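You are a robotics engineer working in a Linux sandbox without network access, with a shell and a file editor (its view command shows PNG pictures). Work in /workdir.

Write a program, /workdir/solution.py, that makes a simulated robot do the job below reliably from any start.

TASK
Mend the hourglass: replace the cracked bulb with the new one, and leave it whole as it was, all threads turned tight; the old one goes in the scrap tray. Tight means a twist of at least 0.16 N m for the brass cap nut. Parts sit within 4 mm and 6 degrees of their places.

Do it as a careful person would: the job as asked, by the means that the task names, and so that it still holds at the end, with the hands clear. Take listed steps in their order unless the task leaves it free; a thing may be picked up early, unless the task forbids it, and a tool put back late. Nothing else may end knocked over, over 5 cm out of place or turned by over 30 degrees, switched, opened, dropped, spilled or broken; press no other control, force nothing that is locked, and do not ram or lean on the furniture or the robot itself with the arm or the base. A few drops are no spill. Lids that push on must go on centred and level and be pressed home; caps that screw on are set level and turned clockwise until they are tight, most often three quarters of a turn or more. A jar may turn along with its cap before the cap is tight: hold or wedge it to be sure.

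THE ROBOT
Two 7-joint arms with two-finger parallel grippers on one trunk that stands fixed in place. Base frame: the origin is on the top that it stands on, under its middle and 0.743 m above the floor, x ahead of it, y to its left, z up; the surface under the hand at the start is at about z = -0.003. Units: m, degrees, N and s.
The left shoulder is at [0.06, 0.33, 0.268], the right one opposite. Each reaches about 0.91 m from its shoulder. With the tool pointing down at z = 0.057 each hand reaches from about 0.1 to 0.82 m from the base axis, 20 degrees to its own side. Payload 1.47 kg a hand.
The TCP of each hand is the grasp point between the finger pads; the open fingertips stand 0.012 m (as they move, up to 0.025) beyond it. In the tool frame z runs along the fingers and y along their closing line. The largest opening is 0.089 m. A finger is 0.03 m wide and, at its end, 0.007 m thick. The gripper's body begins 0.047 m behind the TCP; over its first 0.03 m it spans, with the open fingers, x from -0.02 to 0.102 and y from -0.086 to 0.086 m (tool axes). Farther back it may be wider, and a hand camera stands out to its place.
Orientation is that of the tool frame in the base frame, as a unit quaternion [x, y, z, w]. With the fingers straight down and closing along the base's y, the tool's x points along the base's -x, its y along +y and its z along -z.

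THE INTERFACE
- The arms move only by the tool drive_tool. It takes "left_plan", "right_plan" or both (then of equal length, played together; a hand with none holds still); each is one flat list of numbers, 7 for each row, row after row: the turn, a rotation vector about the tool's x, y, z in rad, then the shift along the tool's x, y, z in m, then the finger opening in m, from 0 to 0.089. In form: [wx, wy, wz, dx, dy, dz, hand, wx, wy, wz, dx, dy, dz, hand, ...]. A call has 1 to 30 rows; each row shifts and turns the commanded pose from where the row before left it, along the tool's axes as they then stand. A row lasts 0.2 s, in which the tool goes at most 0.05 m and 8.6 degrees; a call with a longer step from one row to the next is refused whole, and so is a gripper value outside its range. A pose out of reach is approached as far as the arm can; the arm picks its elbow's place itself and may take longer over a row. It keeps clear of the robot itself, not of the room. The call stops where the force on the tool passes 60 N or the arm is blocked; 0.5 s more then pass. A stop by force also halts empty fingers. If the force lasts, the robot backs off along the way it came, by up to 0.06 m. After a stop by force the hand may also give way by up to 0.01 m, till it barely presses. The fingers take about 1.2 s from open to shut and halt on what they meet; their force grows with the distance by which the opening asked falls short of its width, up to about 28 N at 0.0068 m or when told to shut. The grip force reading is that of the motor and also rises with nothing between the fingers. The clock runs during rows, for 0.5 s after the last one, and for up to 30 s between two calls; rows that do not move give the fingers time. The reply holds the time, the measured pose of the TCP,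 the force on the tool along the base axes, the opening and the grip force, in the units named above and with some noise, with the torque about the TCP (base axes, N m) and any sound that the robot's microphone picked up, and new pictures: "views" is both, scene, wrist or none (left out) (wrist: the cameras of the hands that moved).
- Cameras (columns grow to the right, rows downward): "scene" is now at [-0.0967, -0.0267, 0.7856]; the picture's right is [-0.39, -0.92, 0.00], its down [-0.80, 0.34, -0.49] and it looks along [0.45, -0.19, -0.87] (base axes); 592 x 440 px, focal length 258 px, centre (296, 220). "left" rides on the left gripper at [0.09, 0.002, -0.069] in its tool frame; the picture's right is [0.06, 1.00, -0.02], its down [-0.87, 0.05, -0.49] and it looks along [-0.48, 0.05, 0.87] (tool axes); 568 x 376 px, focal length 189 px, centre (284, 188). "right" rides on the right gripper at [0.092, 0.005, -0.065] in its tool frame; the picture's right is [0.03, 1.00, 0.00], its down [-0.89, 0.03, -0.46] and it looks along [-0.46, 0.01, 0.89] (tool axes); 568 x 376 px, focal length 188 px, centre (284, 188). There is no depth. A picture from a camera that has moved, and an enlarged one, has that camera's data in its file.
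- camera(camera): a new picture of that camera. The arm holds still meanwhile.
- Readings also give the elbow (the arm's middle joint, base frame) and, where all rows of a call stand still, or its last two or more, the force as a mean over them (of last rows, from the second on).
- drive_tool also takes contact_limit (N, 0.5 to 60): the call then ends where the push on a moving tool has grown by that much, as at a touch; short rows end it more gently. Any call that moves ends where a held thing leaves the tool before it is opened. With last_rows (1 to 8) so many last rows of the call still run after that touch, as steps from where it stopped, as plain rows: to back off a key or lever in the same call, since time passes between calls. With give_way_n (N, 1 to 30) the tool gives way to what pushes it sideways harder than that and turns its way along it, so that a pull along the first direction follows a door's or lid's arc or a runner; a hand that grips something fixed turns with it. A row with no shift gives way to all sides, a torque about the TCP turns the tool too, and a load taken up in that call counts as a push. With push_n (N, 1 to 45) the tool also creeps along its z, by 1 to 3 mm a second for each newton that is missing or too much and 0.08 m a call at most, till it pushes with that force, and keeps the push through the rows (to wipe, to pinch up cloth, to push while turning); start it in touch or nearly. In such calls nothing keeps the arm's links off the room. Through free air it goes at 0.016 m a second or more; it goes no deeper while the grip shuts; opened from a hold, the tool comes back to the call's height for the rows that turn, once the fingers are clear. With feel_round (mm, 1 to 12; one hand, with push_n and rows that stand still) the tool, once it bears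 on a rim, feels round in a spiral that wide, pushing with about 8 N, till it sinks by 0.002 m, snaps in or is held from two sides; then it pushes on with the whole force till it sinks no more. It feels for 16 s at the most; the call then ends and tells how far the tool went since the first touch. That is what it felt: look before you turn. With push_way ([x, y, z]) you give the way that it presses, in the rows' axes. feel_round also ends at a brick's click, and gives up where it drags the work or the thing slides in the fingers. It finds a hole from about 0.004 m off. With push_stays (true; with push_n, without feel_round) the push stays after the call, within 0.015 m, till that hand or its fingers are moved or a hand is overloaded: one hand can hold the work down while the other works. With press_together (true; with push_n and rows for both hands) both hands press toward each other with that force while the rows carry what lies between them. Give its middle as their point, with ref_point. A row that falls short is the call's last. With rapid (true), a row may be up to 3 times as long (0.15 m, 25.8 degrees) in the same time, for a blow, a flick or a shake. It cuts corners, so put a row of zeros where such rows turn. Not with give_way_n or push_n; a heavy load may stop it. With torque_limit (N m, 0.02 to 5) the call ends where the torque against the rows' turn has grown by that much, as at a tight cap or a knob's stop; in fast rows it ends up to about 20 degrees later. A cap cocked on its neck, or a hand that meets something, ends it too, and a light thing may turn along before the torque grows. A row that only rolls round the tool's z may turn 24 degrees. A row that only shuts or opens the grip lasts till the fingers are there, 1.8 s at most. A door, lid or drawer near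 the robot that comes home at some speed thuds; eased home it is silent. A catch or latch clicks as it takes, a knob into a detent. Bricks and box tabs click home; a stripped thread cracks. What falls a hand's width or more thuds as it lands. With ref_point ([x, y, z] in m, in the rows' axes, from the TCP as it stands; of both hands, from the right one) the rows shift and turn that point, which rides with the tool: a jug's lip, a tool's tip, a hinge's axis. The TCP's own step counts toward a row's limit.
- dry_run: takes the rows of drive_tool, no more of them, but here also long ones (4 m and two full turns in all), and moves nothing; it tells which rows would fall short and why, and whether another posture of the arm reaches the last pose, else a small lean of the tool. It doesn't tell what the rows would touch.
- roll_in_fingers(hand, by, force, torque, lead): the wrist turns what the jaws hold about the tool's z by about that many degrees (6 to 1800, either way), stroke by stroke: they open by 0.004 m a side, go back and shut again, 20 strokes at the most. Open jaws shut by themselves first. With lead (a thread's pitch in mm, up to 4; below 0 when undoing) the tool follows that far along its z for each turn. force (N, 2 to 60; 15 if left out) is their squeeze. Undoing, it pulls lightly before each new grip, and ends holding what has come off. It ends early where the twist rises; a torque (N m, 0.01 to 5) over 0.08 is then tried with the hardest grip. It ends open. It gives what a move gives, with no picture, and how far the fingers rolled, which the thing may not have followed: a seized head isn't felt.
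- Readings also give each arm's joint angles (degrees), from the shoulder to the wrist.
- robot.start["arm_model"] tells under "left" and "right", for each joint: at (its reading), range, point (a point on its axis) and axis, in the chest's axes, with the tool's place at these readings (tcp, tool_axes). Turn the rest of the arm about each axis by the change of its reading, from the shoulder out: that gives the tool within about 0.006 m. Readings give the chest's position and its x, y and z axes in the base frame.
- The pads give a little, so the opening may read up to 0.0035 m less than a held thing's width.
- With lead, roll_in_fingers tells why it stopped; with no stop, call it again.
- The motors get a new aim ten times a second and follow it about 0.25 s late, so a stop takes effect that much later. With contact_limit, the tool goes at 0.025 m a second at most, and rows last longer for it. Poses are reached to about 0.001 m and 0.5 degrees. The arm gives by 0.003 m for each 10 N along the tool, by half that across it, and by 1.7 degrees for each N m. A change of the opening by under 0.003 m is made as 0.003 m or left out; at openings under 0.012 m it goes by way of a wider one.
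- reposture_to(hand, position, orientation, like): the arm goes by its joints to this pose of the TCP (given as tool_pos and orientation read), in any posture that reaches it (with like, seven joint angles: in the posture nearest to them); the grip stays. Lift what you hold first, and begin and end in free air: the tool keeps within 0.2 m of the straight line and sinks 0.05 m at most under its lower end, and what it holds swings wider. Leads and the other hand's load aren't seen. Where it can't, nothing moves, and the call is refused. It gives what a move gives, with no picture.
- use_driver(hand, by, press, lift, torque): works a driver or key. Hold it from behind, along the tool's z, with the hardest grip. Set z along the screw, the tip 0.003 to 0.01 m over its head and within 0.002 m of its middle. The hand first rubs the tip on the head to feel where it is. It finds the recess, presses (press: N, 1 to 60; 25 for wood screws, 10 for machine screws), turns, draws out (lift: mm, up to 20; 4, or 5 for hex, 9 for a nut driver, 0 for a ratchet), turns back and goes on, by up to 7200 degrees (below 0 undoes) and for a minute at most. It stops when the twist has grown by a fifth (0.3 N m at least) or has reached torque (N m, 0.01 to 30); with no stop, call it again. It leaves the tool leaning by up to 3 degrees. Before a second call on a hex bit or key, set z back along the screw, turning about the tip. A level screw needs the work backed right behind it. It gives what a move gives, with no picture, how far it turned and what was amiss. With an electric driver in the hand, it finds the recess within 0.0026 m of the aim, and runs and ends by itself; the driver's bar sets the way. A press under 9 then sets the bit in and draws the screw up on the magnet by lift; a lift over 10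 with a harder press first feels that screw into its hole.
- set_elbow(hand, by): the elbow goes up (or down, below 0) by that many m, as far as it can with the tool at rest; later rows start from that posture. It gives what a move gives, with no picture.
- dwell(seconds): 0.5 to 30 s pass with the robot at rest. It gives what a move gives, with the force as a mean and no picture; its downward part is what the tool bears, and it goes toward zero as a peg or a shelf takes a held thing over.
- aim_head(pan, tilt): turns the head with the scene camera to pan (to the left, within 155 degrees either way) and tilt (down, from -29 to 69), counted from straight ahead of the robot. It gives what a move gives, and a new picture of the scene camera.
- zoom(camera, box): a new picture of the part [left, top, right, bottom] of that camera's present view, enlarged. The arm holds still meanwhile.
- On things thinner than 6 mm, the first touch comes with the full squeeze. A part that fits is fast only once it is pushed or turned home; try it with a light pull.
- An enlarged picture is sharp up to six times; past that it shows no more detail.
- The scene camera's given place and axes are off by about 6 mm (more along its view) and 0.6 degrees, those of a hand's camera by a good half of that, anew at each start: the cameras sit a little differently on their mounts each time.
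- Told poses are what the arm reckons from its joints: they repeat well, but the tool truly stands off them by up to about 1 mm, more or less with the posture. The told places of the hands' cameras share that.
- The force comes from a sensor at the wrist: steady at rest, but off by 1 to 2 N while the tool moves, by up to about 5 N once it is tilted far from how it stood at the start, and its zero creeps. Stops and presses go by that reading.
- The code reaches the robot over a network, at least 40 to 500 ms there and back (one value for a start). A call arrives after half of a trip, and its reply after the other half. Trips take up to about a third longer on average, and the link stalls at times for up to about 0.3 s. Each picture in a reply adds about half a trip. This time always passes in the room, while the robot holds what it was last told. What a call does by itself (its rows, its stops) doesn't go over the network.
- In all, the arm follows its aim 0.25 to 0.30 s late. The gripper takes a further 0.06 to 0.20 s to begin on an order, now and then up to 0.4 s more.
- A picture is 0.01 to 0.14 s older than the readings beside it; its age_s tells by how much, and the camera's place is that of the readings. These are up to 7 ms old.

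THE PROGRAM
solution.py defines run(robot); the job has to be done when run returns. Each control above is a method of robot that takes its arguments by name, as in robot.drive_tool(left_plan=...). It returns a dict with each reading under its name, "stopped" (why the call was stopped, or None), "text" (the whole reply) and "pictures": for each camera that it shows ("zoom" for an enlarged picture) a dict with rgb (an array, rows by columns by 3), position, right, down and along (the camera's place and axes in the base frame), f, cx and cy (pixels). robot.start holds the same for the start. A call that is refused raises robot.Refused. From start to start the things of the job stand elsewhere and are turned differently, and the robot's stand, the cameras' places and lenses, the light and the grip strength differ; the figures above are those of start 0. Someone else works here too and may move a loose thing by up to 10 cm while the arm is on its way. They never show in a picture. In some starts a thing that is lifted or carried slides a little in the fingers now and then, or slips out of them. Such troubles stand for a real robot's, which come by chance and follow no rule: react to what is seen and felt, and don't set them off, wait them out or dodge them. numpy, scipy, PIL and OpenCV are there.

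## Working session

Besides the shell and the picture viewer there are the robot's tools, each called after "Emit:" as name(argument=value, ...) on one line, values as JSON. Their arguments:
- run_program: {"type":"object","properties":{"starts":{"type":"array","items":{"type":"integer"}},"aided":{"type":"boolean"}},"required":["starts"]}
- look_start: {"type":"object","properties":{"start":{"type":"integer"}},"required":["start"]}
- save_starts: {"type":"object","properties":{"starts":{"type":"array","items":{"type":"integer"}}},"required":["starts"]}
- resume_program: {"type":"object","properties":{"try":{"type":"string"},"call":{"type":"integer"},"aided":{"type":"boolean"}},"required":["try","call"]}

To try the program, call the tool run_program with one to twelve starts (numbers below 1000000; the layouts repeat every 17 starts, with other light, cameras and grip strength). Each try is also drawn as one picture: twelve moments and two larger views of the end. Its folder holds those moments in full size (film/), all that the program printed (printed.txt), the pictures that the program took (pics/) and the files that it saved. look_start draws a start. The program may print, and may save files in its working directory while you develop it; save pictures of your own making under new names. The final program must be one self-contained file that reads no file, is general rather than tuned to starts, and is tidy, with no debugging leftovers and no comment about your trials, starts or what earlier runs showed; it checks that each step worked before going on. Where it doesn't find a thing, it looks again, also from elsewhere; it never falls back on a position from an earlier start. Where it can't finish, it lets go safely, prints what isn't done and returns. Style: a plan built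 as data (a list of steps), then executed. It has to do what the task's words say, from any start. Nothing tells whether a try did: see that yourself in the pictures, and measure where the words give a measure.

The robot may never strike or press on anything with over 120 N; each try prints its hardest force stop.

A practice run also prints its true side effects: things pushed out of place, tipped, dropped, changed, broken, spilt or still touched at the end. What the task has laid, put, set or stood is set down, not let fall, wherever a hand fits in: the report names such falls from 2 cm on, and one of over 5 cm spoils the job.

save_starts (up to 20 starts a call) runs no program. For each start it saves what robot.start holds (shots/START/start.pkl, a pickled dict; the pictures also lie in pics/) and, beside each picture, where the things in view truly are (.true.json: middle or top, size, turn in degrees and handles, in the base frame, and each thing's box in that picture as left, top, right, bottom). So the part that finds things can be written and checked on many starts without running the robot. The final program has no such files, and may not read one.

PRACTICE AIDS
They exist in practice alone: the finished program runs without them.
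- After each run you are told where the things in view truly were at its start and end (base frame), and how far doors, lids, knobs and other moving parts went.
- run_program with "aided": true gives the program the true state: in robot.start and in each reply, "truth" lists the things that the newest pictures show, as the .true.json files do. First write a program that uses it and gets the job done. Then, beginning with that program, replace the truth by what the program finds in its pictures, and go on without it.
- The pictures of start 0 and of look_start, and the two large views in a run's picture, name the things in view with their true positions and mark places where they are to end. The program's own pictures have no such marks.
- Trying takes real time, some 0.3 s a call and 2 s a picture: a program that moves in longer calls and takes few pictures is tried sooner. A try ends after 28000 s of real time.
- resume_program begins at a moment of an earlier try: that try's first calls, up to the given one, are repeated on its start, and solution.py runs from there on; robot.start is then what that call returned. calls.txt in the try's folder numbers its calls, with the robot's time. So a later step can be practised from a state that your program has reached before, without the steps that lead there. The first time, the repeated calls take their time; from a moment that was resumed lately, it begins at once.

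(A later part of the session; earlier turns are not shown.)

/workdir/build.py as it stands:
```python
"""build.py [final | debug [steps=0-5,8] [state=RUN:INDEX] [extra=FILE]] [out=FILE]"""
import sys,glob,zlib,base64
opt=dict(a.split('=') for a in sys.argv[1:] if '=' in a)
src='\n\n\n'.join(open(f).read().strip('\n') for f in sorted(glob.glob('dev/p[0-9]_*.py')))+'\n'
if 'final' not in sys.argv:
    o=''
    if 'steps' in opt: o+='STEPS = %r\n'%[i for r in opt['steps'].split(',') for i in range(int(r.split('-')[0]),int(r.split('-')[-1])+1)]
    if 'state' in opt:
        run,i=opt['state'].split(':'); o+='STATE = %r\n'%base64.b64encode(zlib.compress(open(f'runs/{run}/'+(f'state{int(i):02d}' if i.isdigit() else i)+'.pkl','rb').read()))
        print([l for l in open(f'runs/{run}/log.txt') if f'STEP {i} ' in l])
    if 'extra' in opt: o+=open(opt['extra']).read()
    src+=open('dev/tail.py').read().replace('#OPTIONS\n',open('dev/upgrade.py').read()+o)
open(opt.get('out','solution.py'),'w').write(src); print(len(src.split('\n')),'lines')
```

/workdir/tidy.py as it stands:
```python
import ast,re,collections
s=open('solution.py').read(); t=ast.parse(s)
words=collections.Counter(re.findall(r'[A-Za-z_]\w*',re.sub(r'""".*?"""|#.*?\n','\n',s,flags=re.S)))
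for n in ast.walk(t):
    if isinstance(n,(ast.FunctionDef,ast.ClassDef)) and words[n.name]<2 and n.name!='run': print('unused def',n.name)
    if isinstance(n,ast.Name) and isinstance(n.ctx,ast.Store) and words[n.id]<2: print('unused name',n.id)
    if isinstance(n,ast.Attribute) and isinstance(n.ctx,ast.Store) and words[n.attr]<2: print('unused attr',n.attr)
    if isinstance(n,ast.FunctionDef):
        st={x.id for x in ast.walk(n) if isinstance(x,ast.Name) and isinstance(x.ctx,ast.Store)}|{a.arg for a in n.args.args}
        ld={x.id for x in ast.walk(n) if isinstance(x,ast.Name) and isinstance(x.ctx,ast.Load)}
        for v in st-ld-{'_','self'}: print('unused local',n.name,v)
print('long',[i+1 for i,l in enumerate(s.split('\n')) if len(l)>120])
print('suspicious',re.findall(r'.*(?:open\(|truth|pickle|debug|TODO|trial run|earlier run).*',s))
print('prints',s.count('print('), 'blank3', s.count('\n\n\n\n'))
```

```bash
cd /workdir && cat dev/tail.py | head -130; cat dev/upgrade.py; ls runs | tail -30; ls runs/042_start7
```

```text
# ================= DEBUG TAIL
import pickle, base64, zlib, time, traceback, sys, os
_L = open('log.txt', 'w'); _S = dict(n=0, clock=0.0, truth={}, bench=None, pic=0, t0=time.time())
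np.set_printoptions(suppress=True, precision=4, linewidth=250)
def _log(*a): print('%4d %6.1f' % (_S['n'], _S['clock']), *a, file=_L, flush=True)
class _Proxy:
    def __init__(s, robot): s._r = robot; s.start = robot.start; s.Refused = robot.Refused
    def __getattr__(s, name):
        def f(**kw):
            who = [fr.name for fr in traceback.extract_stack()[:-2] if fr.name not in ('run', 'perform', '_perform', '_run', '_w', 'play', '<listcomp>', '<genexpr>')][-3:]
            _S['n'] += 1
            try: r = getattr(s._r, name)(**kw)
            except s.Refused as e: _log('REFUSED', name, who, e); raise
            _S['clock'] = r.get('clock', _S['clock'])
            if r.get('pictures'):
                _S['pic'] += 1
                _S['truth'] = r.get('truth') or []
            side = 'right' if 'right_plan' in kw or kw.get('hand') == 'right' or kw.get('camera') == 'right' else 'left'
            g = lambda k: r.get(side + '_' + k)
            if name == 'dry_run': _log('  dry', r['text'][:300])
            elif name not in ('zoom', 'camera', 'aim_head'):
                yaw = heading(Rotation.from_quat(g('orientation')).as_matrix()[:, 0]); p = np.array(g('tool_pos'))
                extra = {k: v for k, v in r.items() if not k.startswith(('left', 'right', 'chest', 'head', 'truth', 'clock', 'text', 'pict', 'stopped', 'arm_m'))}
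                other = r.get(('left' if side == 'right' else 'right') + '_force')
                _log('  .', side[0], '/'.join(who), len(kw.get(side + '_plan', ())) // 7, p, 'tw%.0f' % wrap(yaw - heading(p - [.06, .33 if side == 'left' else -.33, 0])), 'F', g('force'), 'T', g('torque')[2], 'w', g('width'), 'e%.2f' % g('elbow')[2], 'q', np.round(g('joint angles')).astype(int).tolist(), *(['oF', other] if np.abs(other).max() > 3 else []), *([extra] if extra else []), *(['STOP', r['stopped'][8:130]] if r['stopped'] else []))
                if not r['stopped'] and ('short' in r['text'] or 'reach' in r['text']): _log('TEXT', [l[:300] for l in r['text'].split('\n') if 'short' in l or 'reach' in l])
                if any(w in r['text'] for w in ('sound', 'heard', 'thud', 'crack')): _log('SOUND', [l for l in r['text'].split('\n') if any(w in l for w in ('sound', 'heard', 'thud'))])
            return r
        return f
def _truth(name, pose):
    name = {'stand': 'hourglass stand', 'top plate': 'walnut top plate'}.get(name, 'brass cap nut' if 'nut' in name else name)
    ts = [t for t in _S['truth'] if t['name'] == name and 'centre' in t]
    if not ts or pose is None: return ''
    t = min(ts, key=lambda t: apart(t['centre'], pose.origin))
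    return 'err %s yaw %.1f tilt %s' % (((pose.origin - [*t['centre'][:2], t['foot_top_z'][0]]) * 1e3).round(1), wrap(pose.yaw - t['yaw'] - 90, 120), t['tilt'])
def _keep(tag, views, outline, pose):
    d = [dict(jpg=cv2.imencode('.jpg', v.rgb[..., ::-1], [1, 95])[1].tobytes(), f=v.focal, cx=v.centre[0] + .5, cy=v.centre[1] + .5, position=v.told_origin, right=v.told_axes[:, 0], down=v.told_axes[:, 1], along=v.told_axes[:, 2], p=v.tool and v.tool.origin, R=v.tool and v.tool.axes, w=getattr(v, '_w', 0), err=v.error) for v in views]
    with open('fits.pkl', 'ab') as f: pickle.dump(dict(tag=tag, n=_S['n'], views=d, outline=outline.astype(np.float32), pose=(pose.origin, pose.axes, pose.scale), truth=_S['truth']), f)
_vi = View.__init__
def _vinit(self, picture, tool=None, opening=0.0, *a): _vi(self, picture, tool, opening, *a); self._w = opening
View.__init__ = _vinit
View.__getstate__ = lambda v: {**{k: x for k, x in v.__dict__.items() if k not in ('tone', 'tensors', 'tint', 'rgb')}, 'rgb': cv2.imencode('.jpg', v.rgb, [1, 92])[1]}
def _vset(v, d): v.__dict__.update(d); v.rgb = cv2.imdecode(v.rgb, 1); v.tone = np.log(v.rgb.astype(np.float32) + 25); v.tensors = {}
View.__setstate__ = _vset
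_search, _fit = search, fit
def search(views, outline, *a, **k):
    r = _search(views, outline, *a, **k); fr = sys._getframe(1)
    if fr.f_code.co_name == 'spot':
        n = fr.f_locals['thing'].name; _log('spot', n, '%.2f' % r[1], r[0].origin, 's%.2f' % r[0].scale, _truth(n, r[0])); _keep('spot ' + n, views, outline, r[0])
    return r
def _nutlog(fr):
    while fr and fr.f_code.co_name != 'stroke': fr = fr.f_back
    if not fr: return []
    nut = fr.f_locals['nut']; return ['| rise %.1f' % (nut.rise * 1e3), _truth(nut.name, nut.pose)]
def fit(views, outline, pose, **k):
    r = _fit(views, outline, pose, **k); fr = sys._getframe(1); t = fr.f_locals.get('thing'); n = t.name if t else 'stand'
    if 'spread' in k:
        if r[1] > _S.get('best', (0, 0))[1]: _S['best'] = r + (views,)
        return r
    moved = (r[0].origin - t.pose.origin) * 1e3 if t else np.zeros(3)
    _log('fit', fr.f_code.co_name, n, '%.2f' % r[1], r[0].origin, 'y%.1f t%.1f s%.3f' % (r[0].yaw, r[0].tilt, r[0].scale), 'moved', moved.round(1), _truth(n, r[0]), *_nutlog(fr)); _keep(fr.f_code.co_name + ' ' + n, views, outline, r[0])
    return r
_examine, _rests = examine, rests
def rests(part, views, places, step, *a):
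    r = _rests(part, views, places, step, *a)
    if a: _log('sight', part.name, '%.2f' % r[0][1], r[0][0].origin, 't%.0f' % r[0][0].tilt); _keep('sight', views, part.outline, r[0][0])
    return r
def examine(bench, part):
    _S['best'] = (0, 0); ok = _examine(bench, part); p, s, v = _S['best']
    _log('examine', part.name, ok, '%.2f' % s, part.bottom, 't%.0f h%.0f' % (p.tilt, heading(p.axes[:, 2])), _truth(part.name, Pose(part.bottom, np.eye(3)))); _keep('examine', v, part.outline, p)
    return ok
def _tinit(self, *a): Exception.__init__(self, *a); _log('TROUBLE', *a); print('T%d' % _S['n'], str(a[0])[:110])
Trouble.__init__ = _tinit
def _inhand(arm, tag):
    t = arm.load
    if not t or not _S.get('aided'): return
    t.pose = arm.tool.carrying(arm.held); v = arm.view(t.pose.point(t.outline[:, POINT]), 0.008)
    e = _truth(t.name, Pose(t.bottom, np.eye(3)) if t.askew else t.pose); _log('inhand', tag, t.name, e, 'toolyaw %.0f' % arm.tool.yaw); _keep('inhand ' + tag + ' ' + t.name, [v], t.outline, t.pose)
_carry, _lower = Arm.carry, Bench.lower
def _c(self, thing): _carry(self, thing); _inhand(self, 'grip')
def _w(self, *a):
    r = _lower(self, *a); _log('lowered %.1f' % (r * 1e3)); _inhand(self.worker, 'down'); return r
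_let = Arm.let_go
def _lg(self):
    if sys._getframe(1).f_code.co_name == 'lay_down': _inhand(self, 'laid')
    _let(self)
Arm.carry, Bench.lower, Arm.let_go = _c, _w, _lg
class _P(pickle.Pickler):
    def persistent_id(s, o):
        if isinstance(o, _Proxy): return 'robot'
        if isinstance(o, type) and globals().get(o.__name__) is o and o.__name__ != 'Rotation': return o.__name__
class _U(pickle.Unpickler):
    def persistent_load(s, k): return _S['robot'] if k == 'robot' else globals()[k]
_perform = perform
def perform(bench, step):
    i = next((i for i, s in enumerate(_ALL) if s is step), -1)
    if i >= 0:
        _log('STEP', i, step, 'real %.0f' % (time.time() - _S['t0']))
        with open('state%02d.pkl' % i, 'wb') as f: _P(f).dump((_S['n'], bench))
    def guarded(*a):
        try: step.action(*a)
        except Trouble: raise
        except Exception: _log('CRASH', traceback.format_exc()); print('CRASH', traceback.format_exc()[-250:]); raise
    _S['step'] = i
    r = _perform(bench, Step(step.words, guarded, step.thing))
    if '_after' in globals(): _after(bench, _S['step'])
    return r
_fh = free_hand
def free_hand(bench):
    try: _fh(bench)
    except Trouble: raise
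    except Exception: _log('CRASH', traceback.format_exc()); print('CRASH', traceback.format_exc()[-250:]); raise
_ALL = list(PLAN); _run = run; _Bench = Bench
STATE = None; STEPS = None
#OPTIONS
def run(robot):
    global PLAN
    _S['robot'] = p = _Proxy(robot)
    _S['aided'] = 'truth' in robot.start
    if '_pick' in globals(): _pick(robot)
    if STEPS: PLAN = [_ALL[i] for i in STEPS]
    if STATE:
        import io
        _S['n'], b = _U(io.BytesIO(zlib.decompress(base64.b64decode(STATE)))).load()
        _upgrade(b); _Bench.__init__ = lambda s, r: s.__dict__.update(b.__dict__)
    try: _run(p)
    except Exception: _log(traceback.format_exc()); print(traceback.format_exc()[-400:])
    _log('END real %.0f' % (time.time() - _S['t0']))
def _upgrade(b):
    fresh = [make_leaflet(), make_tray(), make_stand(), make_cork_rest(), make_plant(), make_plate(), make_collar(), make_bulb('cracked bulb', True), make_bulb('new bulb', False), *(make_nut(n, p) for n, p in zip(NUT_NAMES, POSTS))]
    for f in fresh:
        t = b.things[f.name]; old = dict(t.__dict__)
        t.__dict__.update({**f.__dict__, **{k: old[k] for k in ('sizes', 'mounted', 'rise', 'pose')}, 'lost': old.get('lost', old.get('dropped'))})
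    b.worker.barred, b.helper.barred = [], []
    if b.stand.pose: b.place_stand(b.stand.pose)
    return b
035_start146
036_start142
037_start140
038_start150
038_start151
038_start152
038_start153
038_start154
038_start155
038_start156
038_start157
038_start158
038_start159
038_start160
038_start163
039_start0
040_start5
041_start15
042_start10
042_start13
042_start14
042_start151
042_start152
042_start153
042_start154
042_start2
042_start3
042_start5
042_start7
042_start9
calls.txt
film
film.png
fits.pkl
log.txt
pics
printed.txt
solution.py
state00.pkl
state01.pkl
state02.pkl
state03.pkl
state04.pkl
state05.pkl
state06.pkl
state07.pkl
state08.pkl
state09.pkl
state10.pkl
state11.pkl
state12.pkl
state13.pkl
```

```bash
cd /workdir && for d in runs/042_*; do echo $d $(tail -1 $d/log.txt | cut -c1-60) $(stat -c '%y' $d/log.txt | cut -c1-19) $(ls $d/pics | wc -l); done; for d in runs/038_*; do echo $d $(tail -1 $d/calls.txt | cut -c1-80); done; df -h /workdir | tail -1
```

```text
runs/042_start10 1313 2813.5 END real 2782 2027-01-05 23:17:10 1016
runs/042_start13 650 1295.2 END real 1316 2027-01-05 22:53:46 382
runs/042_start14 571 1120.8 END real 1150 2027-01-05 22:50:31 342
runs/042_start151 810 1430.0 END real 1517 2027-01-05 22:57:03 620
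runs/042_start152 600 1364.7 END real 1366 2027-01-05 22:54:05 342
runs/042_start153 549 1040.0 END real 1128 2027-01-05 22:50:37 324
runs/042_start154 584 1319.1 END real 1352 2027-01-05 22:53:22 334
runs/042_start2 987 2071.9 END real 1975 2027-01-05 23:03:43 512
runs/042_start3 415 1006.1 END real 1023 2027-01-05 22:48:52 306
runs/042_start5 588 1214.4 END real 1291 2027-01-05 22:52:14 358
runs/042_start7 449 934.8 END real 1054 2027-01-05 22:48:58 254
runs/042_start9 523 1150.3 END real 1211 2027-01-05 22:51:33 266
runs/038_start150 660 1479.5 s drive_tool
runs/038_start151 115 259.1 s drive_tool
runs/038_start152 395 923.6 s drive_tool
runs/038_start153 374 753.7 s drive_tool
runs/038_start154 390 962.0 s drive_tool
runs/038_start155 753 1668.8 s drive_tool
runs/038_start156 689 1318.3 s drive_tool
runs/038_start157 871 1603.3 s drive_tool
runs/038_start158 795 1580.5 s drive_tool
runs/038_start159 721 1580.8 s drive_tool
runs/038_start160 679 1347.2 s drive_tool
runs/038_start163 900 1564.8 s drive_tool
/dev/vda        252G   17G   65G  21% /
```

```bash
cd /workdir && python build.py final && python tidy.py && cp solution.py final_b.py && mkdir -p dev/old12 && cp dev/p[1-8]_*.py dev/old12/ && head -30 solution.py
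```

```text
2166 lines
unused def __str__
long []
suspicious []
prints 2 blank3 0
"""Mend the hourglass: take it apart, swap the cracked bulb for the new one and rebuild it.

One arm does the work and finds each part with its hand camera by fitting the part's outline;
the other arm holds the stand down while the nuts are tightened. Lengths are in metres and angles
in degrees. The plan is the list PLAN at the end of the file.
"""
from contextlib import suppress
from dataclasses import dataclass
from functools import cached_property
from itertools import product

import cv2
import numpy as np
from scipy.spatial.transform import Rotation

MM = 0.001
UP = np.array([0.0, 0.0, 1.0])


class Trouble(Exception):
    """A step did not work out."""


class FellShort(Trouble):
    """An arm did not get where it was sent."""


# ---------------------------------------------------------------- geometry

def wrap(angle, period=360.0):
```

Emit:
run_program(starts=[161,162,164,165,166,167,168,169,170,171,172,173])

```text
start 161: the program ran to its end; ended at 1425 s after 706 calls; force stops 0; side effects: none; picture: runs/043_start161/film.png
truly, at the start (base frame, m): hourglass stand middle [0.159, -0.041, 0.077], turned -125.0 degrees; new bulb middle [0.103, 0.127, 0.056], turned -158.0 degrees; walnut top plate middle [0.159, -0.041, 0.161], turned -125.0 degrees; brass cap nut middle [0.201, -0.07, 0.165], turned -125.0 degrees; brass cap nut middle [0.163, 0.009, 0.165], turned -125.0 degrees; brass cap nut middle [0.113, -0.063, 0.165], turned -125.0 degrees; cracked bulb middle [0.159, -0.041, 0.076], turned -125.0 degrees; scrap top [0.237, 0.463, -0.005], turned -82.0 degrees; leaflet middle [0.543, 0.359, 0.13], turned -90.0 degrees; cork rest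 middle [0.235, 0.285, -0.002], turned -62.0 degrees; aloe plant middle [0.569, -0.25, 0.138], turned -93.0 degrees; scrap tray middle [0.237, 0.463, 0.007], turned -82.0 degrees
truly, at the end (base frame, m): hourglass stand middle [0.159, -0.043, 0.077], turned -125.0 degrees; new bulb middle [0.16, -0.043, 0.076], turned -159.0 degrees; walnut top plate middle [0.159, -0.043, 0.161], turned -125.0 degrees; brass cap nut middle [0.2, -0.072, 0.165], turned 65.0 degrees; brass cap nut middle [0.163, 0.008, 0.165], turned 51.0 degrees; brass cap nut middle [0.113, -0.064, 0.165], turned 65.0 degrees; cracked bulb middle [0.238, 0.471, 0.06], turned 8.0 degrees; scrap top [0.237, 0.463, -0.005], turned -82.0 degrees; aloe plant middle [0.569, -0.25, 0.138], turned -93.0 degrees; leaflet middle [0.543, 0.359, 0.13], turned -90.0 degrees; cork rest middle [0.235, 0.285, -0.002], turned -62.0 degrees
The hourglass is mended.

start 162: the program ran to its end; ended at 1776 s after 999 calls; force stops 0; side effects: none; picture: runs/043_start162/film.png
truly, at the start (base frame, m): hourglass stand middle [0.188, -0.239, 0.076], turned -87.0 degrees; new bulb middle [0.323, -0.168, 0.056], turned -95.0 degrees; walnut top plate middle [0.188, -0.239, 0.158], turned -87.0 degrees; brass cap nut middle [0.238, -0.236, 0.162], turned -87.0 degrees; brass cap nut middle [0.161, -0.197, 0.162], turned -87.0 degrees; cracked bulb middle [0.188, -0.239, 0.075], turned -87.0 degrees; scrap top [0.264, 0.217, -0.004], turned -99.0 degrees; leaflet middle [0.609, 0.073, 0.12], turned -108.0 degrees; cork rest middle [0.319, -0.025, -0.001], turned -134.0 degrees; aloe plant middle [0.649, -0.503, 0.139], turned -89.0 degrees
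truly, at the end (base frame, m): hourglass stand middle [0.188, -0.237, 0.076], turned -90.0 degrees; new bulb middle [0.188, -0.237, 0.075], turned -101.0 degrees; cork collar middle [0.188, -0.237, 0.138], turned -82.0 degrees; walnut top plate middle [0.187, -0.237, 0.158], turned -90.0 degrees; brass cap nut middle [0.237, -0.236, 0.162], turned 5.0 degrees; brass cap nut middle [0.163, -0.194, 0.162], turned 5.0 degrees; brass cap nut middle [0.163, -0.28, 0.162], turned 152.0 degrees; cracked bulb middle [0.262, 0.218, 0.06], turned -59.0 degrees; scrap top [0.264, 0.217, -0.004], turned -99.0 degrees; aloe plant middle [0.649, -0.503, 0.139], turned -89.0 degrees; scrap tray middle [0.264, 0.217, 0.008], turned -99.0 degrees
The hourglass is mended.

start 164: the program ran to its end; ended at 1704 s after 715 calls; force stops 0; side effects: none; picture: runs/043_start164/film.png
truly, at the start (base frame, m): hourglass stand middle [0.359, -0.049, 0.089], turned -79.0 degrees; new bulb middle [0.4, 0.176, 0.068], turned 154.0 degrees; walnut top plate middle [0.359, -0.049, 0.178], turned -79.0 degrees; brass cap nut middle [0.412, -0.039, 0.183], turned -79.0 degrees; brass cap nut middle [0.324, -0.009, 0.183], turned -79.0 degrees; brass cap nut middle [0.342, -0.1, 0.183], turned -79.0 degrees; cracked bulb middle [0.359, -0.049, 0.088], turned -79.0 degrees; scrap top [0.301, 0.346, 0.002], turned -75.0 degrees; leaflet middle [0.559, 0.285, 0.125], turned -88.0 degrees; cork rest middle [0.301, 0.167, 0.006], turned -92.0 degrees
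truly, at the end (base frame, m): hourglass stand middle [0.361, -0.05, 0.089], turned -79.0 degrees; new bulb middle [0.36, -0.051, 0.088], turned -84.0 degrees; walnut top plate middle [0.36, -0.05, 0.178], turned -79.0 degrees; brass cap nut middle [0.413, -0.04, 0.183], turned 22.0 degrees; brass cap nut middle [0.325, -0.01, 0.183], turned 20.0 degrees; brass cap nut middle [0.343, -0.101, 0.183], turned 25.0 degrees; cracked bulb middle [0.299, 0.35, 0.072], turned -25.0 degrees; scrap top [0.301, 0.346, 0.002], turned -75.0 degrees; leaflet middle [0.559, 0.285, 0.125], turned -88.0 degrees; scrap tray middle [0.301, 0.346, 0.014], turned -75.0 degrees
The hourglass is mended.

start 165: the program ran to its end; ended at 1349 s after 741 calls; force stops 0; side effects: none; picture: runs/043_start165/film.png
truly, at the start (base frame, m): hourglass stand middle [0.21, -0.053, 0.084], turned -139.0 degrees; new bulb middle [0.395, 0.128, 0.063], turned -61.0 degrees; walnut top plate middle [0.21, -0.053, 0.171], turned -139.0 degrees; brass cap nut middle [0.244, -0.093, 0.175], turned -139.0 degrees; brass cap nut middle [0.227, -0.004, 0.175], turned -139.0 degrees; brass cap nut middle [0.159, -0.063, 0.175], turned -139.0 degrees; cracked bulb middle [0.21, -0.053, 0.083], turned -139.0 degrees; scrap top [0.292, 0.404, -0.001], turned -84.0 degrees; cork rest middle [0.298, 0.18, 0.003], turned -90.0 degrees; leaflet middle [0.626, 0.238, 0.123], turned -82.0 degrees; scrap tray middle [0.292, 0.404, 0.01], turned -84.0 degrees
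truly, at the end (base frame, m): hourglass stand middle [0.21, -0.055, 0.084], turned -138.0 degrees; new bulb middle [0.21, -0.055, 0.083], turned -137.0 degrees; cork collar middle [0.21, -0.055, 0.149], turned 144.0 degrees; walnut top plate middle [0.209, -0.055, 0.171], turned -138.0 degrees; brass cap nut middle [0.245, -0.093, 0.175], turned 56.0 degrees; brass cap nut middle [0.226, -0.005, 0.175], turned 25.0 degrees; brass cap nut middle [0.159, -0.065, 0.175], turned -71.0 degrees; cracked bulb middle [0.286, 0.398, 0.067], turned -14.0 degrees; scrap top [0.292, 0.404, -0.001], turned -84.0 degrees; aloe plant middle [0.658, -0.326, 0.142], turned -90.0 degrees; scrap tray middle [0.292, 0.404, 0.01], turned -84.0 degrees; leaflet middle [0.626, 0.238, 0.123], turned -82.0 degrees
The hourglass is mended.

start 166: the program ran to its end; ended at 1327 s after 644 calls; force stops 0; side effects: none; picture: runs/043_start166/film.png
truly, at the start (base frame, m): hourglass stand middle [0.282, -0.145, 0.082], turned -146.0 degrees; new bulb middle [0.115, -0.048, 0.061], turned 4.0 degrees; walnut top plate middle [0.282, -0.145, 0.168], turned -146.0 degrees; brass cap nut middle [0.311, -0.188, 0.173], turned -146.0 degrees; brass cap nut middle [0.305, -0.098, 0.173], turned -146.0 degrees; brass cap nut middle [0.23, -0.149, 0.173], turned -146.0 degrees; cracked bulb middle [0.282, -0.145, 0.081], turned -146.0 degrees; scrap top [0.267, 0.211, -0.003], turned -108.0 degrees; cork rest middle [0.323, 0.012, 0.001], turned -117.0 degrees; leaflet middle [0.572, 0.002, 0.124], turned -82.0 degrees; aloe plant middle [0.603, -0.53, 0.14], turned -93.0 degrees; scrap tray middle [0.267, 0.211, 0.008], turned -108.0 degrees
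truly, at the end (base frame, m): hourglass stand middle [0.284, -0.146, 0.082], turned -146.0 degrees; new bulb middle [0.284, -0.146, 0.081], turned -40.0 degrees; cork collar middle [0.283, -0.146, 0.146], turned -146.0 degrees; walnut top plate middle [0.284, -0.146, 0.168], turned -146.0 degrees; brass cap nut middle [0.313, -0.189, 0.173], turned -67.0 degrees; brass cap nut middle [0.307, -0.099, 0.173], turned -26.0 degrees; brass cap nut middle [0.232, -0.149, 0.173], turned -32.0 degrees; cracked bulb middle [0.263, 0.218, 0.064], turned -59.0 degrees; scrap top [0.267, 0.211, -0.003], turned -108.0 degrees; aloe plant middle [0.603, -0.53, 0.14], turned -93.0 degrees; scrap tray middle [0.267, 0.211, 0.008], turned -108.0 degrees
The hourglass is mended.

start 167: the program ran to its end; ended at 1401 s after 793 calls; force stops 0; side effects: none; picture: runs/043_start167/film.png
truly, at the start (base frame, m): hourglass stand middle [0.316, 0.166, 0.079], turned -58.0 degrees; new bulb middle [0.336, 0.278, 0.059], turned -79.0 degrees; walnut top plate middle [0.316, 0.166, 0.161], turned -58.0 degrees; brass cap nut middle [0.358, 0.192, 0.165], turned -58.0 degrees; brass cap nut middle [0.273, 0.189, 0.165], turned -58.0 degrees; brass cap nut middle [0.318, 0.117, 0.165], turned -58.0 degrees; cracked bulb middle [0.316, 0.166, 0.078], turned -58.0 degrees; scrap top [0.204, 0.521, -0.001], turned -100.0 degrees; leaflet middle [0.581, 0.314, 0.123], turned -78.0 degrees; cork rest middle [0.197, 0.331, 0.003], turned -67.0 degrees; scrap tray middle [0.204, 0.521, 0.011], turned -100.0 degrees
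truly, at the end (base frame, m): hourglass stand middle [0.317, 0.168, 0.079], turned -57.0 degrees; new bulb middle [0.316, 0.168, 0.078], turned -160.0 degrees; walnut top plate middle [0.318, 0.168, 0.161], turned -57.0 degrees; brass cap nut middle [0.359, 0.194, 0.165], turned 70.0 degrees; brass cap nut middle [0.273, 0.19, 0.165], turned -63.0 degrees; brass cap nut middle [0.319, 0.119, 0.165], turned 0.0 degrees; cracked bulb middle [0.213, 0.529, 0.063], turned 143.0 degrees; scrap top [0.204, 0.521, -0.001], turned -100.0 degrees; leaflet middle [0.581, 0.314, 0.123], turned -78.0 degrees
The hourglass is mended.

start 168: the program ran to its end; ended at 1555 s after 713 calls; force stops 0; side effects: none; picture: runs/043_start168/film.png
truly, at the start (base frame, m): hourglass stand middle [0.213, -0.026, 0.09], turned -77.0 degrees; new bulb middle [0.145, 0.095, 0.067], turned -67.0 degrees; walnut top plate middle [0.213, -0.026, 0.182], turned -77.0 degrees; brass cap nut middle [0.267, -0.014, 0.186], turned -77.0 degrees; brass cap nut middle [0.176, 0.015, 0.186], turned -77.0 degrees; brass cap nut middle [0.197, -0.079, 0.186], turned -77.0 degrees; cracked bulb middle [0.213, -0.026, 0.089], turned -77.0 degrees; scrap top [0.249, 0.442, -0.001], turned -88.0 degrees; leaflet middle [0.528, 0.279, 0.129], turned -95.0 degrees; cork rest middle [0.238, 0.256, 0.004], turned -75.0 degrees
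truly, at the end (base frame, m): hourglass stand middle [0.214, -0.027, 0.09], turned -75.0 degrees; new bulb middle [0.214, -0.026, 0.089], turned 101.0 degrees; cork collar middle [0.215, -0.027, 0.158], turned -75.0 degrees; walnut top plate middle [0.214, -0.027, 0.182], turned -75.0 degrees; brass cap nut middle [0.267, -0.012, 0.186], turned 41.0 degrees; brass cap nut middle [0.174, 0.013, 0.186], turned 80.0 degrees; brass cap nut middle [0.199, -0.08, 0.186], turned -26.0 degrees; cracked bulb middle [0.25, 0.447, 0.072], turned 1.0 degrees; scrap top [0.249, 0.442, -0.001], turned -88.0 degrees; leaflet middle [0.528, 0.279, 0.129], turned -95.0 degrees; aloe plant middle [0.637, -0.253, 0.143], turned -89.0 degrees; cork rest middle [0.238, 0.256, 0.004], turned -75.0 degrees; scrap tray middle [0.249, 0.442, 0.012], turned -88.0 degrees
The hourglass is mended.

start 169: the program ran to its end; ended at 1997 s after 849 calls; force stops 0; side effects: none; picture: runs/043_start169/film.png
truly, at the start (base frame, m): hourglass stand middle [0.235, -0.276, 0.076], turned -119.0 degrees; new bulb middle [0.41, -0.196, 0.056], turned 150.0 degrees; walnut top plate middle [0.235, -0.276, 0.158], turned -119.0 degrees; brass cap nut middle [0.279, -0.3, 0.162], turned -119.0 degrees; brass cap nut middle [0.235, -0.226, 0.162], turned -119.0 degrees; brass cap nut middle [0.193, -0.301, 0.162], turned -119.0 degrees; cracked bulb middle [0.235, -0.276, 0.075], turned -119.0 degrees; scrap top [0.293, 0.162, -0.005], turned -108.0 degrees; leaflet middle [0.527, 0.125, 0.118], turned -101.0 degrees; cork rest middle [0.264, 0.001, -0.001], turned -107.0 degrees; aloe plant middle [0.578, -0.556, 0.139], turned -96.0 degrees
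truly, at the end (base frame, m): hourglass stand middle [0.236, -0.276, 0.076], turned -119.0 degrees; new bulb middle [0.236, -0.276, 0.075], turned 86.0 degrees; walnut top plate middle [0.235, -0.276, 0.158], turned -120.0 degrees; brass cap nut middle [0.279, -0.3, 0.162], turned 92.0 degrees; brass cap nut middle [0.235, -0.226, 0.162], turned 14.0 degrees; brass cap nut middle [0.193, -0.301, 0.162], turned 129.0 degrees; cracked bulb middle [0.298, 0.169, 0.06], turned -64.0 degrees; scrap top [0.293, 0.162, -0.005], turned -108.0 degrees; leaflet middle [0.527, 0.125, 0.118], turned -101.0 degrees
The hourglass is mended.

start 170: the program ran to its end; ended at 1398 s after 702 calls; force stops 0; side effects: none; picture: runs/043_start170/film.png
truly, at the start (base frame, m): hourglass stand middle [0.311, -0.408, 0.088], turned -111.0 degrees; new bulb middle [0.336, -0.179, 0.066], turned 14.0 degrees; walnut top plate middle [0.311, -0.408, 0.176], turned -111.0 degrees; brass cap nut middle [0.361, -0.427, 0.18], turned -111.0 degrees; brass cap nut middle [0.303, -0.355, 0.18], turned -111.0 degrees; brass cap nut middle [0.27, -0.441, 0.18], turned -111.0 degrees; cracked bulb middle [0.311, -0.408, 0.087], turned -111.0 degrees; scrap top [0.243, 0.127, 0.001], turned -71.0 degrees; leaflet middle [0.573, -0.045, 0.124], turned -68.0 degrees; cork rest middle [0.252, -0.048, 0.005], turned -81.0 degrees; scrap tray middle [0.243, 0.127, 0.013], turned -71.0 degrees
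truly, at the end (base frame, m): hourglass stand middle [0.312, -0.407, 0.088], turned -112.0 degrees; new bulb middle [0.312, -0.407, 0.087], turned 24.0 degrees; walnut top plate middle [0.312, -0.407, 0.176], turned -112.0 degrees; brass cap nut middle [0.361, -0.426, 0.18], turned -45.0 degrees; brass cap nut middle [0.305, -0.354, 0.18], turned 102.0 degrees; brass cap nut middle [0.27, -0.44, 0.18], turned 138.0 degrees; cracked bulb middle [0.251, 0.135, 0.07], turned -82.0 degrees; scrap top [0.243, 0.127, 0.001], turned -71.0 degrees; drilled log middle [0.221, 0.803, 0.03], turned -84.0 degrees; cane bundle middle [0.136, 0.793, 0.029], turned -84.0 degrees
The hourglass is mended.

start 171: the program ran to its end; ended at 1598 s after 848 calls; force stops 0; side effects: none; picture: runs/043_start171/film.png
truly, at the start (base frame, m): hourglass stand middle [0.237, -0.2, 0.078], turned -133.0 degrees; new bulb middle [0.378, -0.035, 0.058], turned -1.0 degrees; walnut top plate middle [0.237, -0.2, 0.158], turned -133.0 degrees; brass cap nut middle [0.272, -0.233, 0.162], turned -133.0 degrees; brass cap nut middle [0.248, -0.153, 0.162], turned -133.0 degrees; brass cap nut middle [0.191, -0.214, 0.162], turned -133.0 degrees; cracked bulb middle [0.237, -0.2, 0.077], turned -133.0 degrees; scrap top [0.288, 0.203, -0.001], turned -109.0 degrees; aloe plant middle [0.607, -0.551, 0.143], turned -94.0 degrees; cork rest middle [0.31, -0.029, 0.003], turned -79.0 degrees; leaflet middle [0.566, -0.065, 0.12], turned -106.0 degrees
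truly, at the end (base frame, m): hourglass stand middle [0.238, -0.202, 0.078], turned -134.0 degrees; new bulb middle [0.238, -0.202, 0.077], turned -40.0 degrees; cork collar middle [0.238, -0.203, 0.138], turned -134.0 degrees; walnut top plate middle [0.238, -0.202, 0.158], turned -134.0 degrees; brass cap nut middle [0.273, -0.235, 0.162], turned 175.0 degrees; brass cap nut middle [0.25, -0.155, 0.162], turned -48.0 degrees; brass cap nut middle [0.192, -0.215, 0.162], turned 145.0 degrees; cracked bulb middle [0.287, 0.206, 0.062], turned -59.0 degrees; scrap top [0.288, 0.203, -0.001], turned -109.0 degrees; aloe plant middle [0.607, -0.551, 0.143], turned -94.0 degrees; scrap tray middle [0.288, 0.203, 0.01], turned -109.0 degrees
The hourglass is mended.

start 172: the program ran to its end; ended at 1442 s after 738 calls; force stops 0; side effects: none; picture: runs/043_start172/film.png
truly, at the start (base frame, m): hourglass stand middle [0.323, -0.112, 0.086], turned -99.0 degrees; new bulb middle [0.167, 0.083, 0.064], turned -36.0 degrees; walnut top plate middle [0.323, -0.112, 0.176], turned -99.0 degrees; brass cap nut middle [0.376, -0.121, 0.18], turned -99.0 degrees; brass cap nut middle [0.303, -0.062, 0.18], turned -99.0 degrees; brass cap nut middle [0.289, -0.155, 0.18], turned -99.0 degrees; cracked bulb middle [0.323, -0.112, 0.085], turned -99.0 degrees; scrap top [0.303, 0.28, -0.003], turned -91.0 degrees; leaflet middle [0.605, 0.085, 0.122], turned -106.0 degrees; cork rest middle [0.333, 0.101, 0.002], turned -52.0 degrees; scrap tray middle [0.303, 0.28, 0.009], turned -91.0 degrees
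truly, at the end (base frame, m): hourglass stand middle [0.323, -0.114, 0.086], turned -98.0 degrees; new bulb middle [0.323, -0.114, 0.085], turned -38.0 degrees; cork collar middle [0.323, -0.113, 0.153], turned 15.0 degrees; walnut top plate middle [0.323, -0.114, 0.176], turned -98.0 degrees; brass cap nut middle [0.377, -0.122, 0.18], turned -43.0 degrees; brass cap nut middle [0.303, -0.064, 0.18], turned 119.0 degrees; brass cap nut middle [0.29, -0.156, 0.18], turned -35.0 degrees; cracked bulb middle [0.3, 0.278, 0.068], turned -43.0 degrees; scrap top [0.303, 0.28, -0.003], turned -91.0 degrees; aloe plant middle [0.627, -0.45, 0.141], turned -93.0 degrees; scrap tray middle [0.303, 0.28, 0.009], turned -91.0 degrees
The hourglass is mended.

start 173: the program ran to its end; ended at 1345 s after 645 calls; force stops 0; side effects: none; picture: runs/043_start173/film.png
truly, at the start (base frame, m): hourglass stand middle [0.332, -0.125, 0.089], turned -64.0 degrees; new bulb middle [0.234, 0.064, 0.066], turned -127.0 degrees; walnut top plate middle [0.332, -0.125, 0.182], turned -64.0 degrees; brass cap nut middle [0.383, -0.1, 0.187], turned -64.0 degrees; brass cap nut middle [0.286, -0.093, 0.187], turned -64.0 degrees; brass cap nut middle [0.328, -0.181, 0.187], turned -64.0 degrees; cracked bulb middle [0.332, -0.125, 0.088], turned -64.0 degrees; scrap top [0.269, 0.446, -0.003], turned -91.0 degrees; leaflet middle [0.578, 0.214, 0.117], turned -94.0 degrees
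truly, at the end (base frame, m): hourglass stand middle [0.332, -0.126, 0.089], turned -64.0 degrees; new bulb middle [0.332, -0.127, 0.088], turned -127.0 degrees; cork collar middle [0.332, -0.127, 0.159], turned -64.0 degrees; walnut top plate middle [0.333, -0.126, 0.182], turned -64.0 degrees; brass cap nut middle [0.383, -0.102, 0.187], turned -79.0 degrees; brass cap nut middle [0.286, -0.095, 0.187], turned 37.0 degrees; brass cap nut middle [0.328, -0.182, 0.187], turned -142.0 degrees; cracked bulb middle [0.274, 0.447, 0.071], turned -2.0 degrees; scrap top [0.269, 0.446, -0.003], turned -91.0 degrees; leaflet middle [0.578, 0.214, 0.117], turned -94.0 degrees; cork rest middle [0.253, 0.259, 0.002], turned -71.0 degrees; scrap tray middle [0.269, 0.446, 0.01], turned -91.0 degrees
The hourglass is mended.
```

```bash
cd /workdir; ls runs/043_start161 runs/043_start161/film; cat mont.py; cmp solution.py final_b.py
```

```text
runs/043_start161:
calls.txt
film
film.png
pics
printed.txt
solution.py

runs/043_start161/film:
00_0s.png
01_47s.png
02_81s.png
03_139s.png
04_221s.png
05_351s.png
06_489s.png
07_674s.png
08_841s.png
09_1040s.png
10_1216s.png
11_1425s.png
import sys
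from PIL import Image, ImageDraw
def mont(out, files, cols=3, scale=1.0):
    ims=[Image.open(f).convert('RGB') for f in files]
    if scale!=1: ims=[i.resize((int(i.width*scale),int(i.height*scale)),Image.LANCZOS) for i in ims]
    w=max(i.width for i in ims);h=max(i.height for i in ims)
    rows=(len(ims)+cols-1)//cols
    W=Image.new('RGB',(w*min(cols,len(ims)),h*rows))
    for k,(i,f) in enumerate(zip(ims,files)):
        W.paste(i,((k%cols)*w,(k//cols)*h))
        ImageDraw.Draw(W).text(((k%cols)*w+3,(k//cols)*h+3),'/'.join(f.split('/')[-3::2]),fill=(255,255,0))
    W.save(out)
if __name__=='__main__':
    mont(sys.argv[1],sys.argv[4:],int(sys.argv[2]),float(sys.argv[3]))
```

View /workdir/runs/043_start162/film.png

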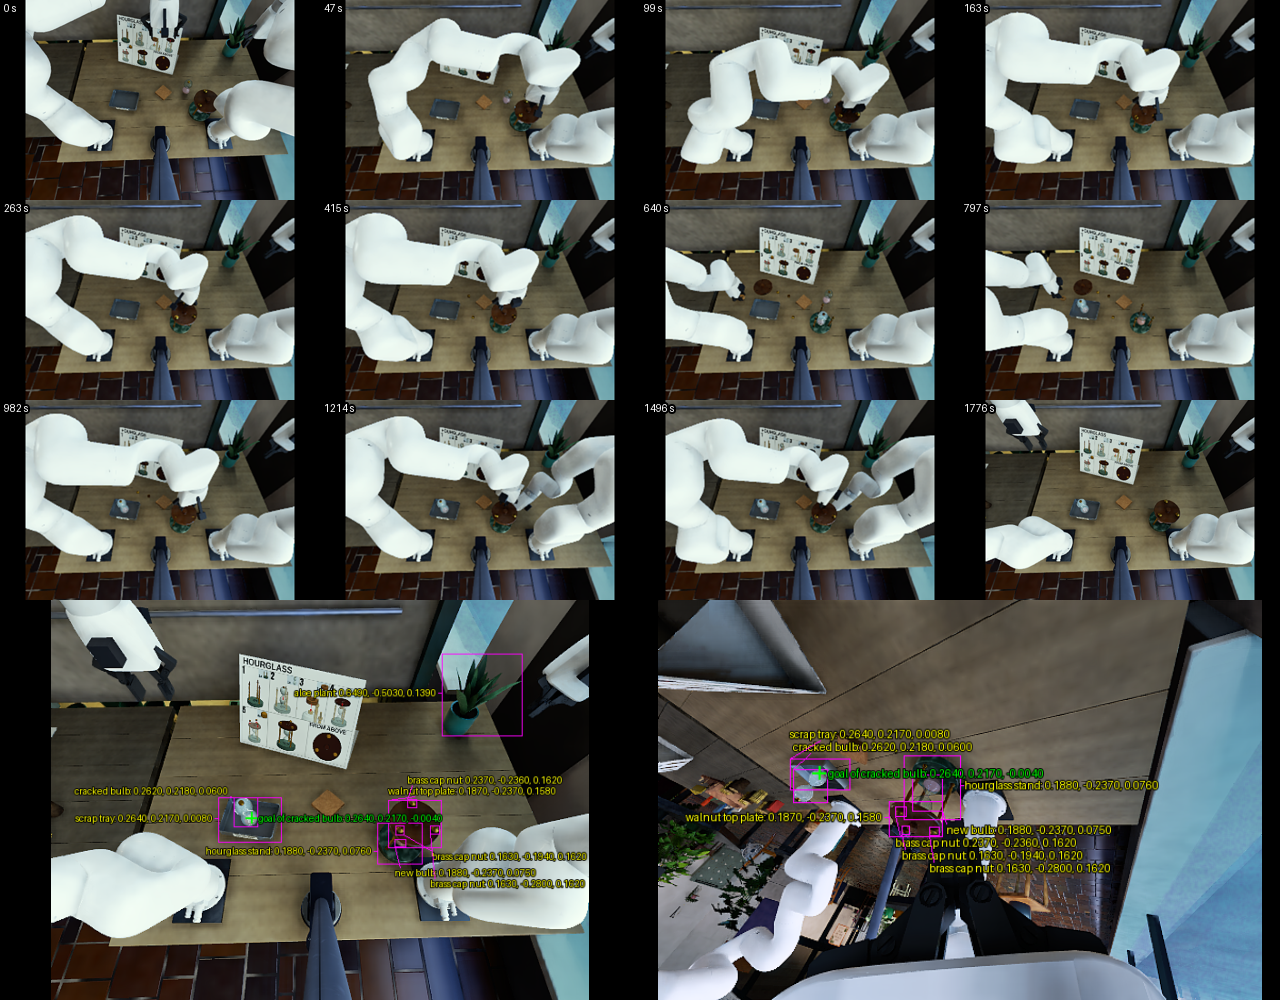

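```bash
cd /workdir && python - <<'E'
from PIL import Image, ImageDraw
import glob
fs=[sorted(glob.glob(d+'/film/*.png'))[-1] for d in sorted(glob.glob('runs/043_*'))]
ims=[Image.open(f).convert('RGB') for f in fs]; print(ims[0].size)
W=Image.new('RGB',(3*520,4*300))
for k,(i,f) in enumerate(zip(ims,fs)):
    W.paste(i.crop((36,40,556,340)),((k%3)*520,(k//3)*300)); ImageDraw.Draw(W).text(((k%3)*520+3,(k//3)*300+3),f.split('/')[1],fill=(255,255,0))
W.save('v/end.png')
E
cat runs/043_*/printed.txt; head -5 runs/043_start161/calls.txt; ls runs/043_start161/pics | tail -8
```

```text
(640, 400)
The hourglass is mended.
The hourglass is mended.
The hourglass is mended.
The hourglass is mended.
The hourglass is mended.
The hourglass is mended.
The hourglass is mended.
The hourglass is mended.
The hourglass is mended.
The hourglass is mended.
The hourglass is mended.
The hourglass is mended.
1 0.1 s camera
2 0.5 s camera
3 2.2 s drive_tool
4 5.9 s reposture_to
5 7.4 s drive_tool
752_zoom.json
752_zoom.png
754_zoom.json
754_zoom.png
763_zoom.json
763_zoom.png
765_zoom.json
765_zoom.png
```

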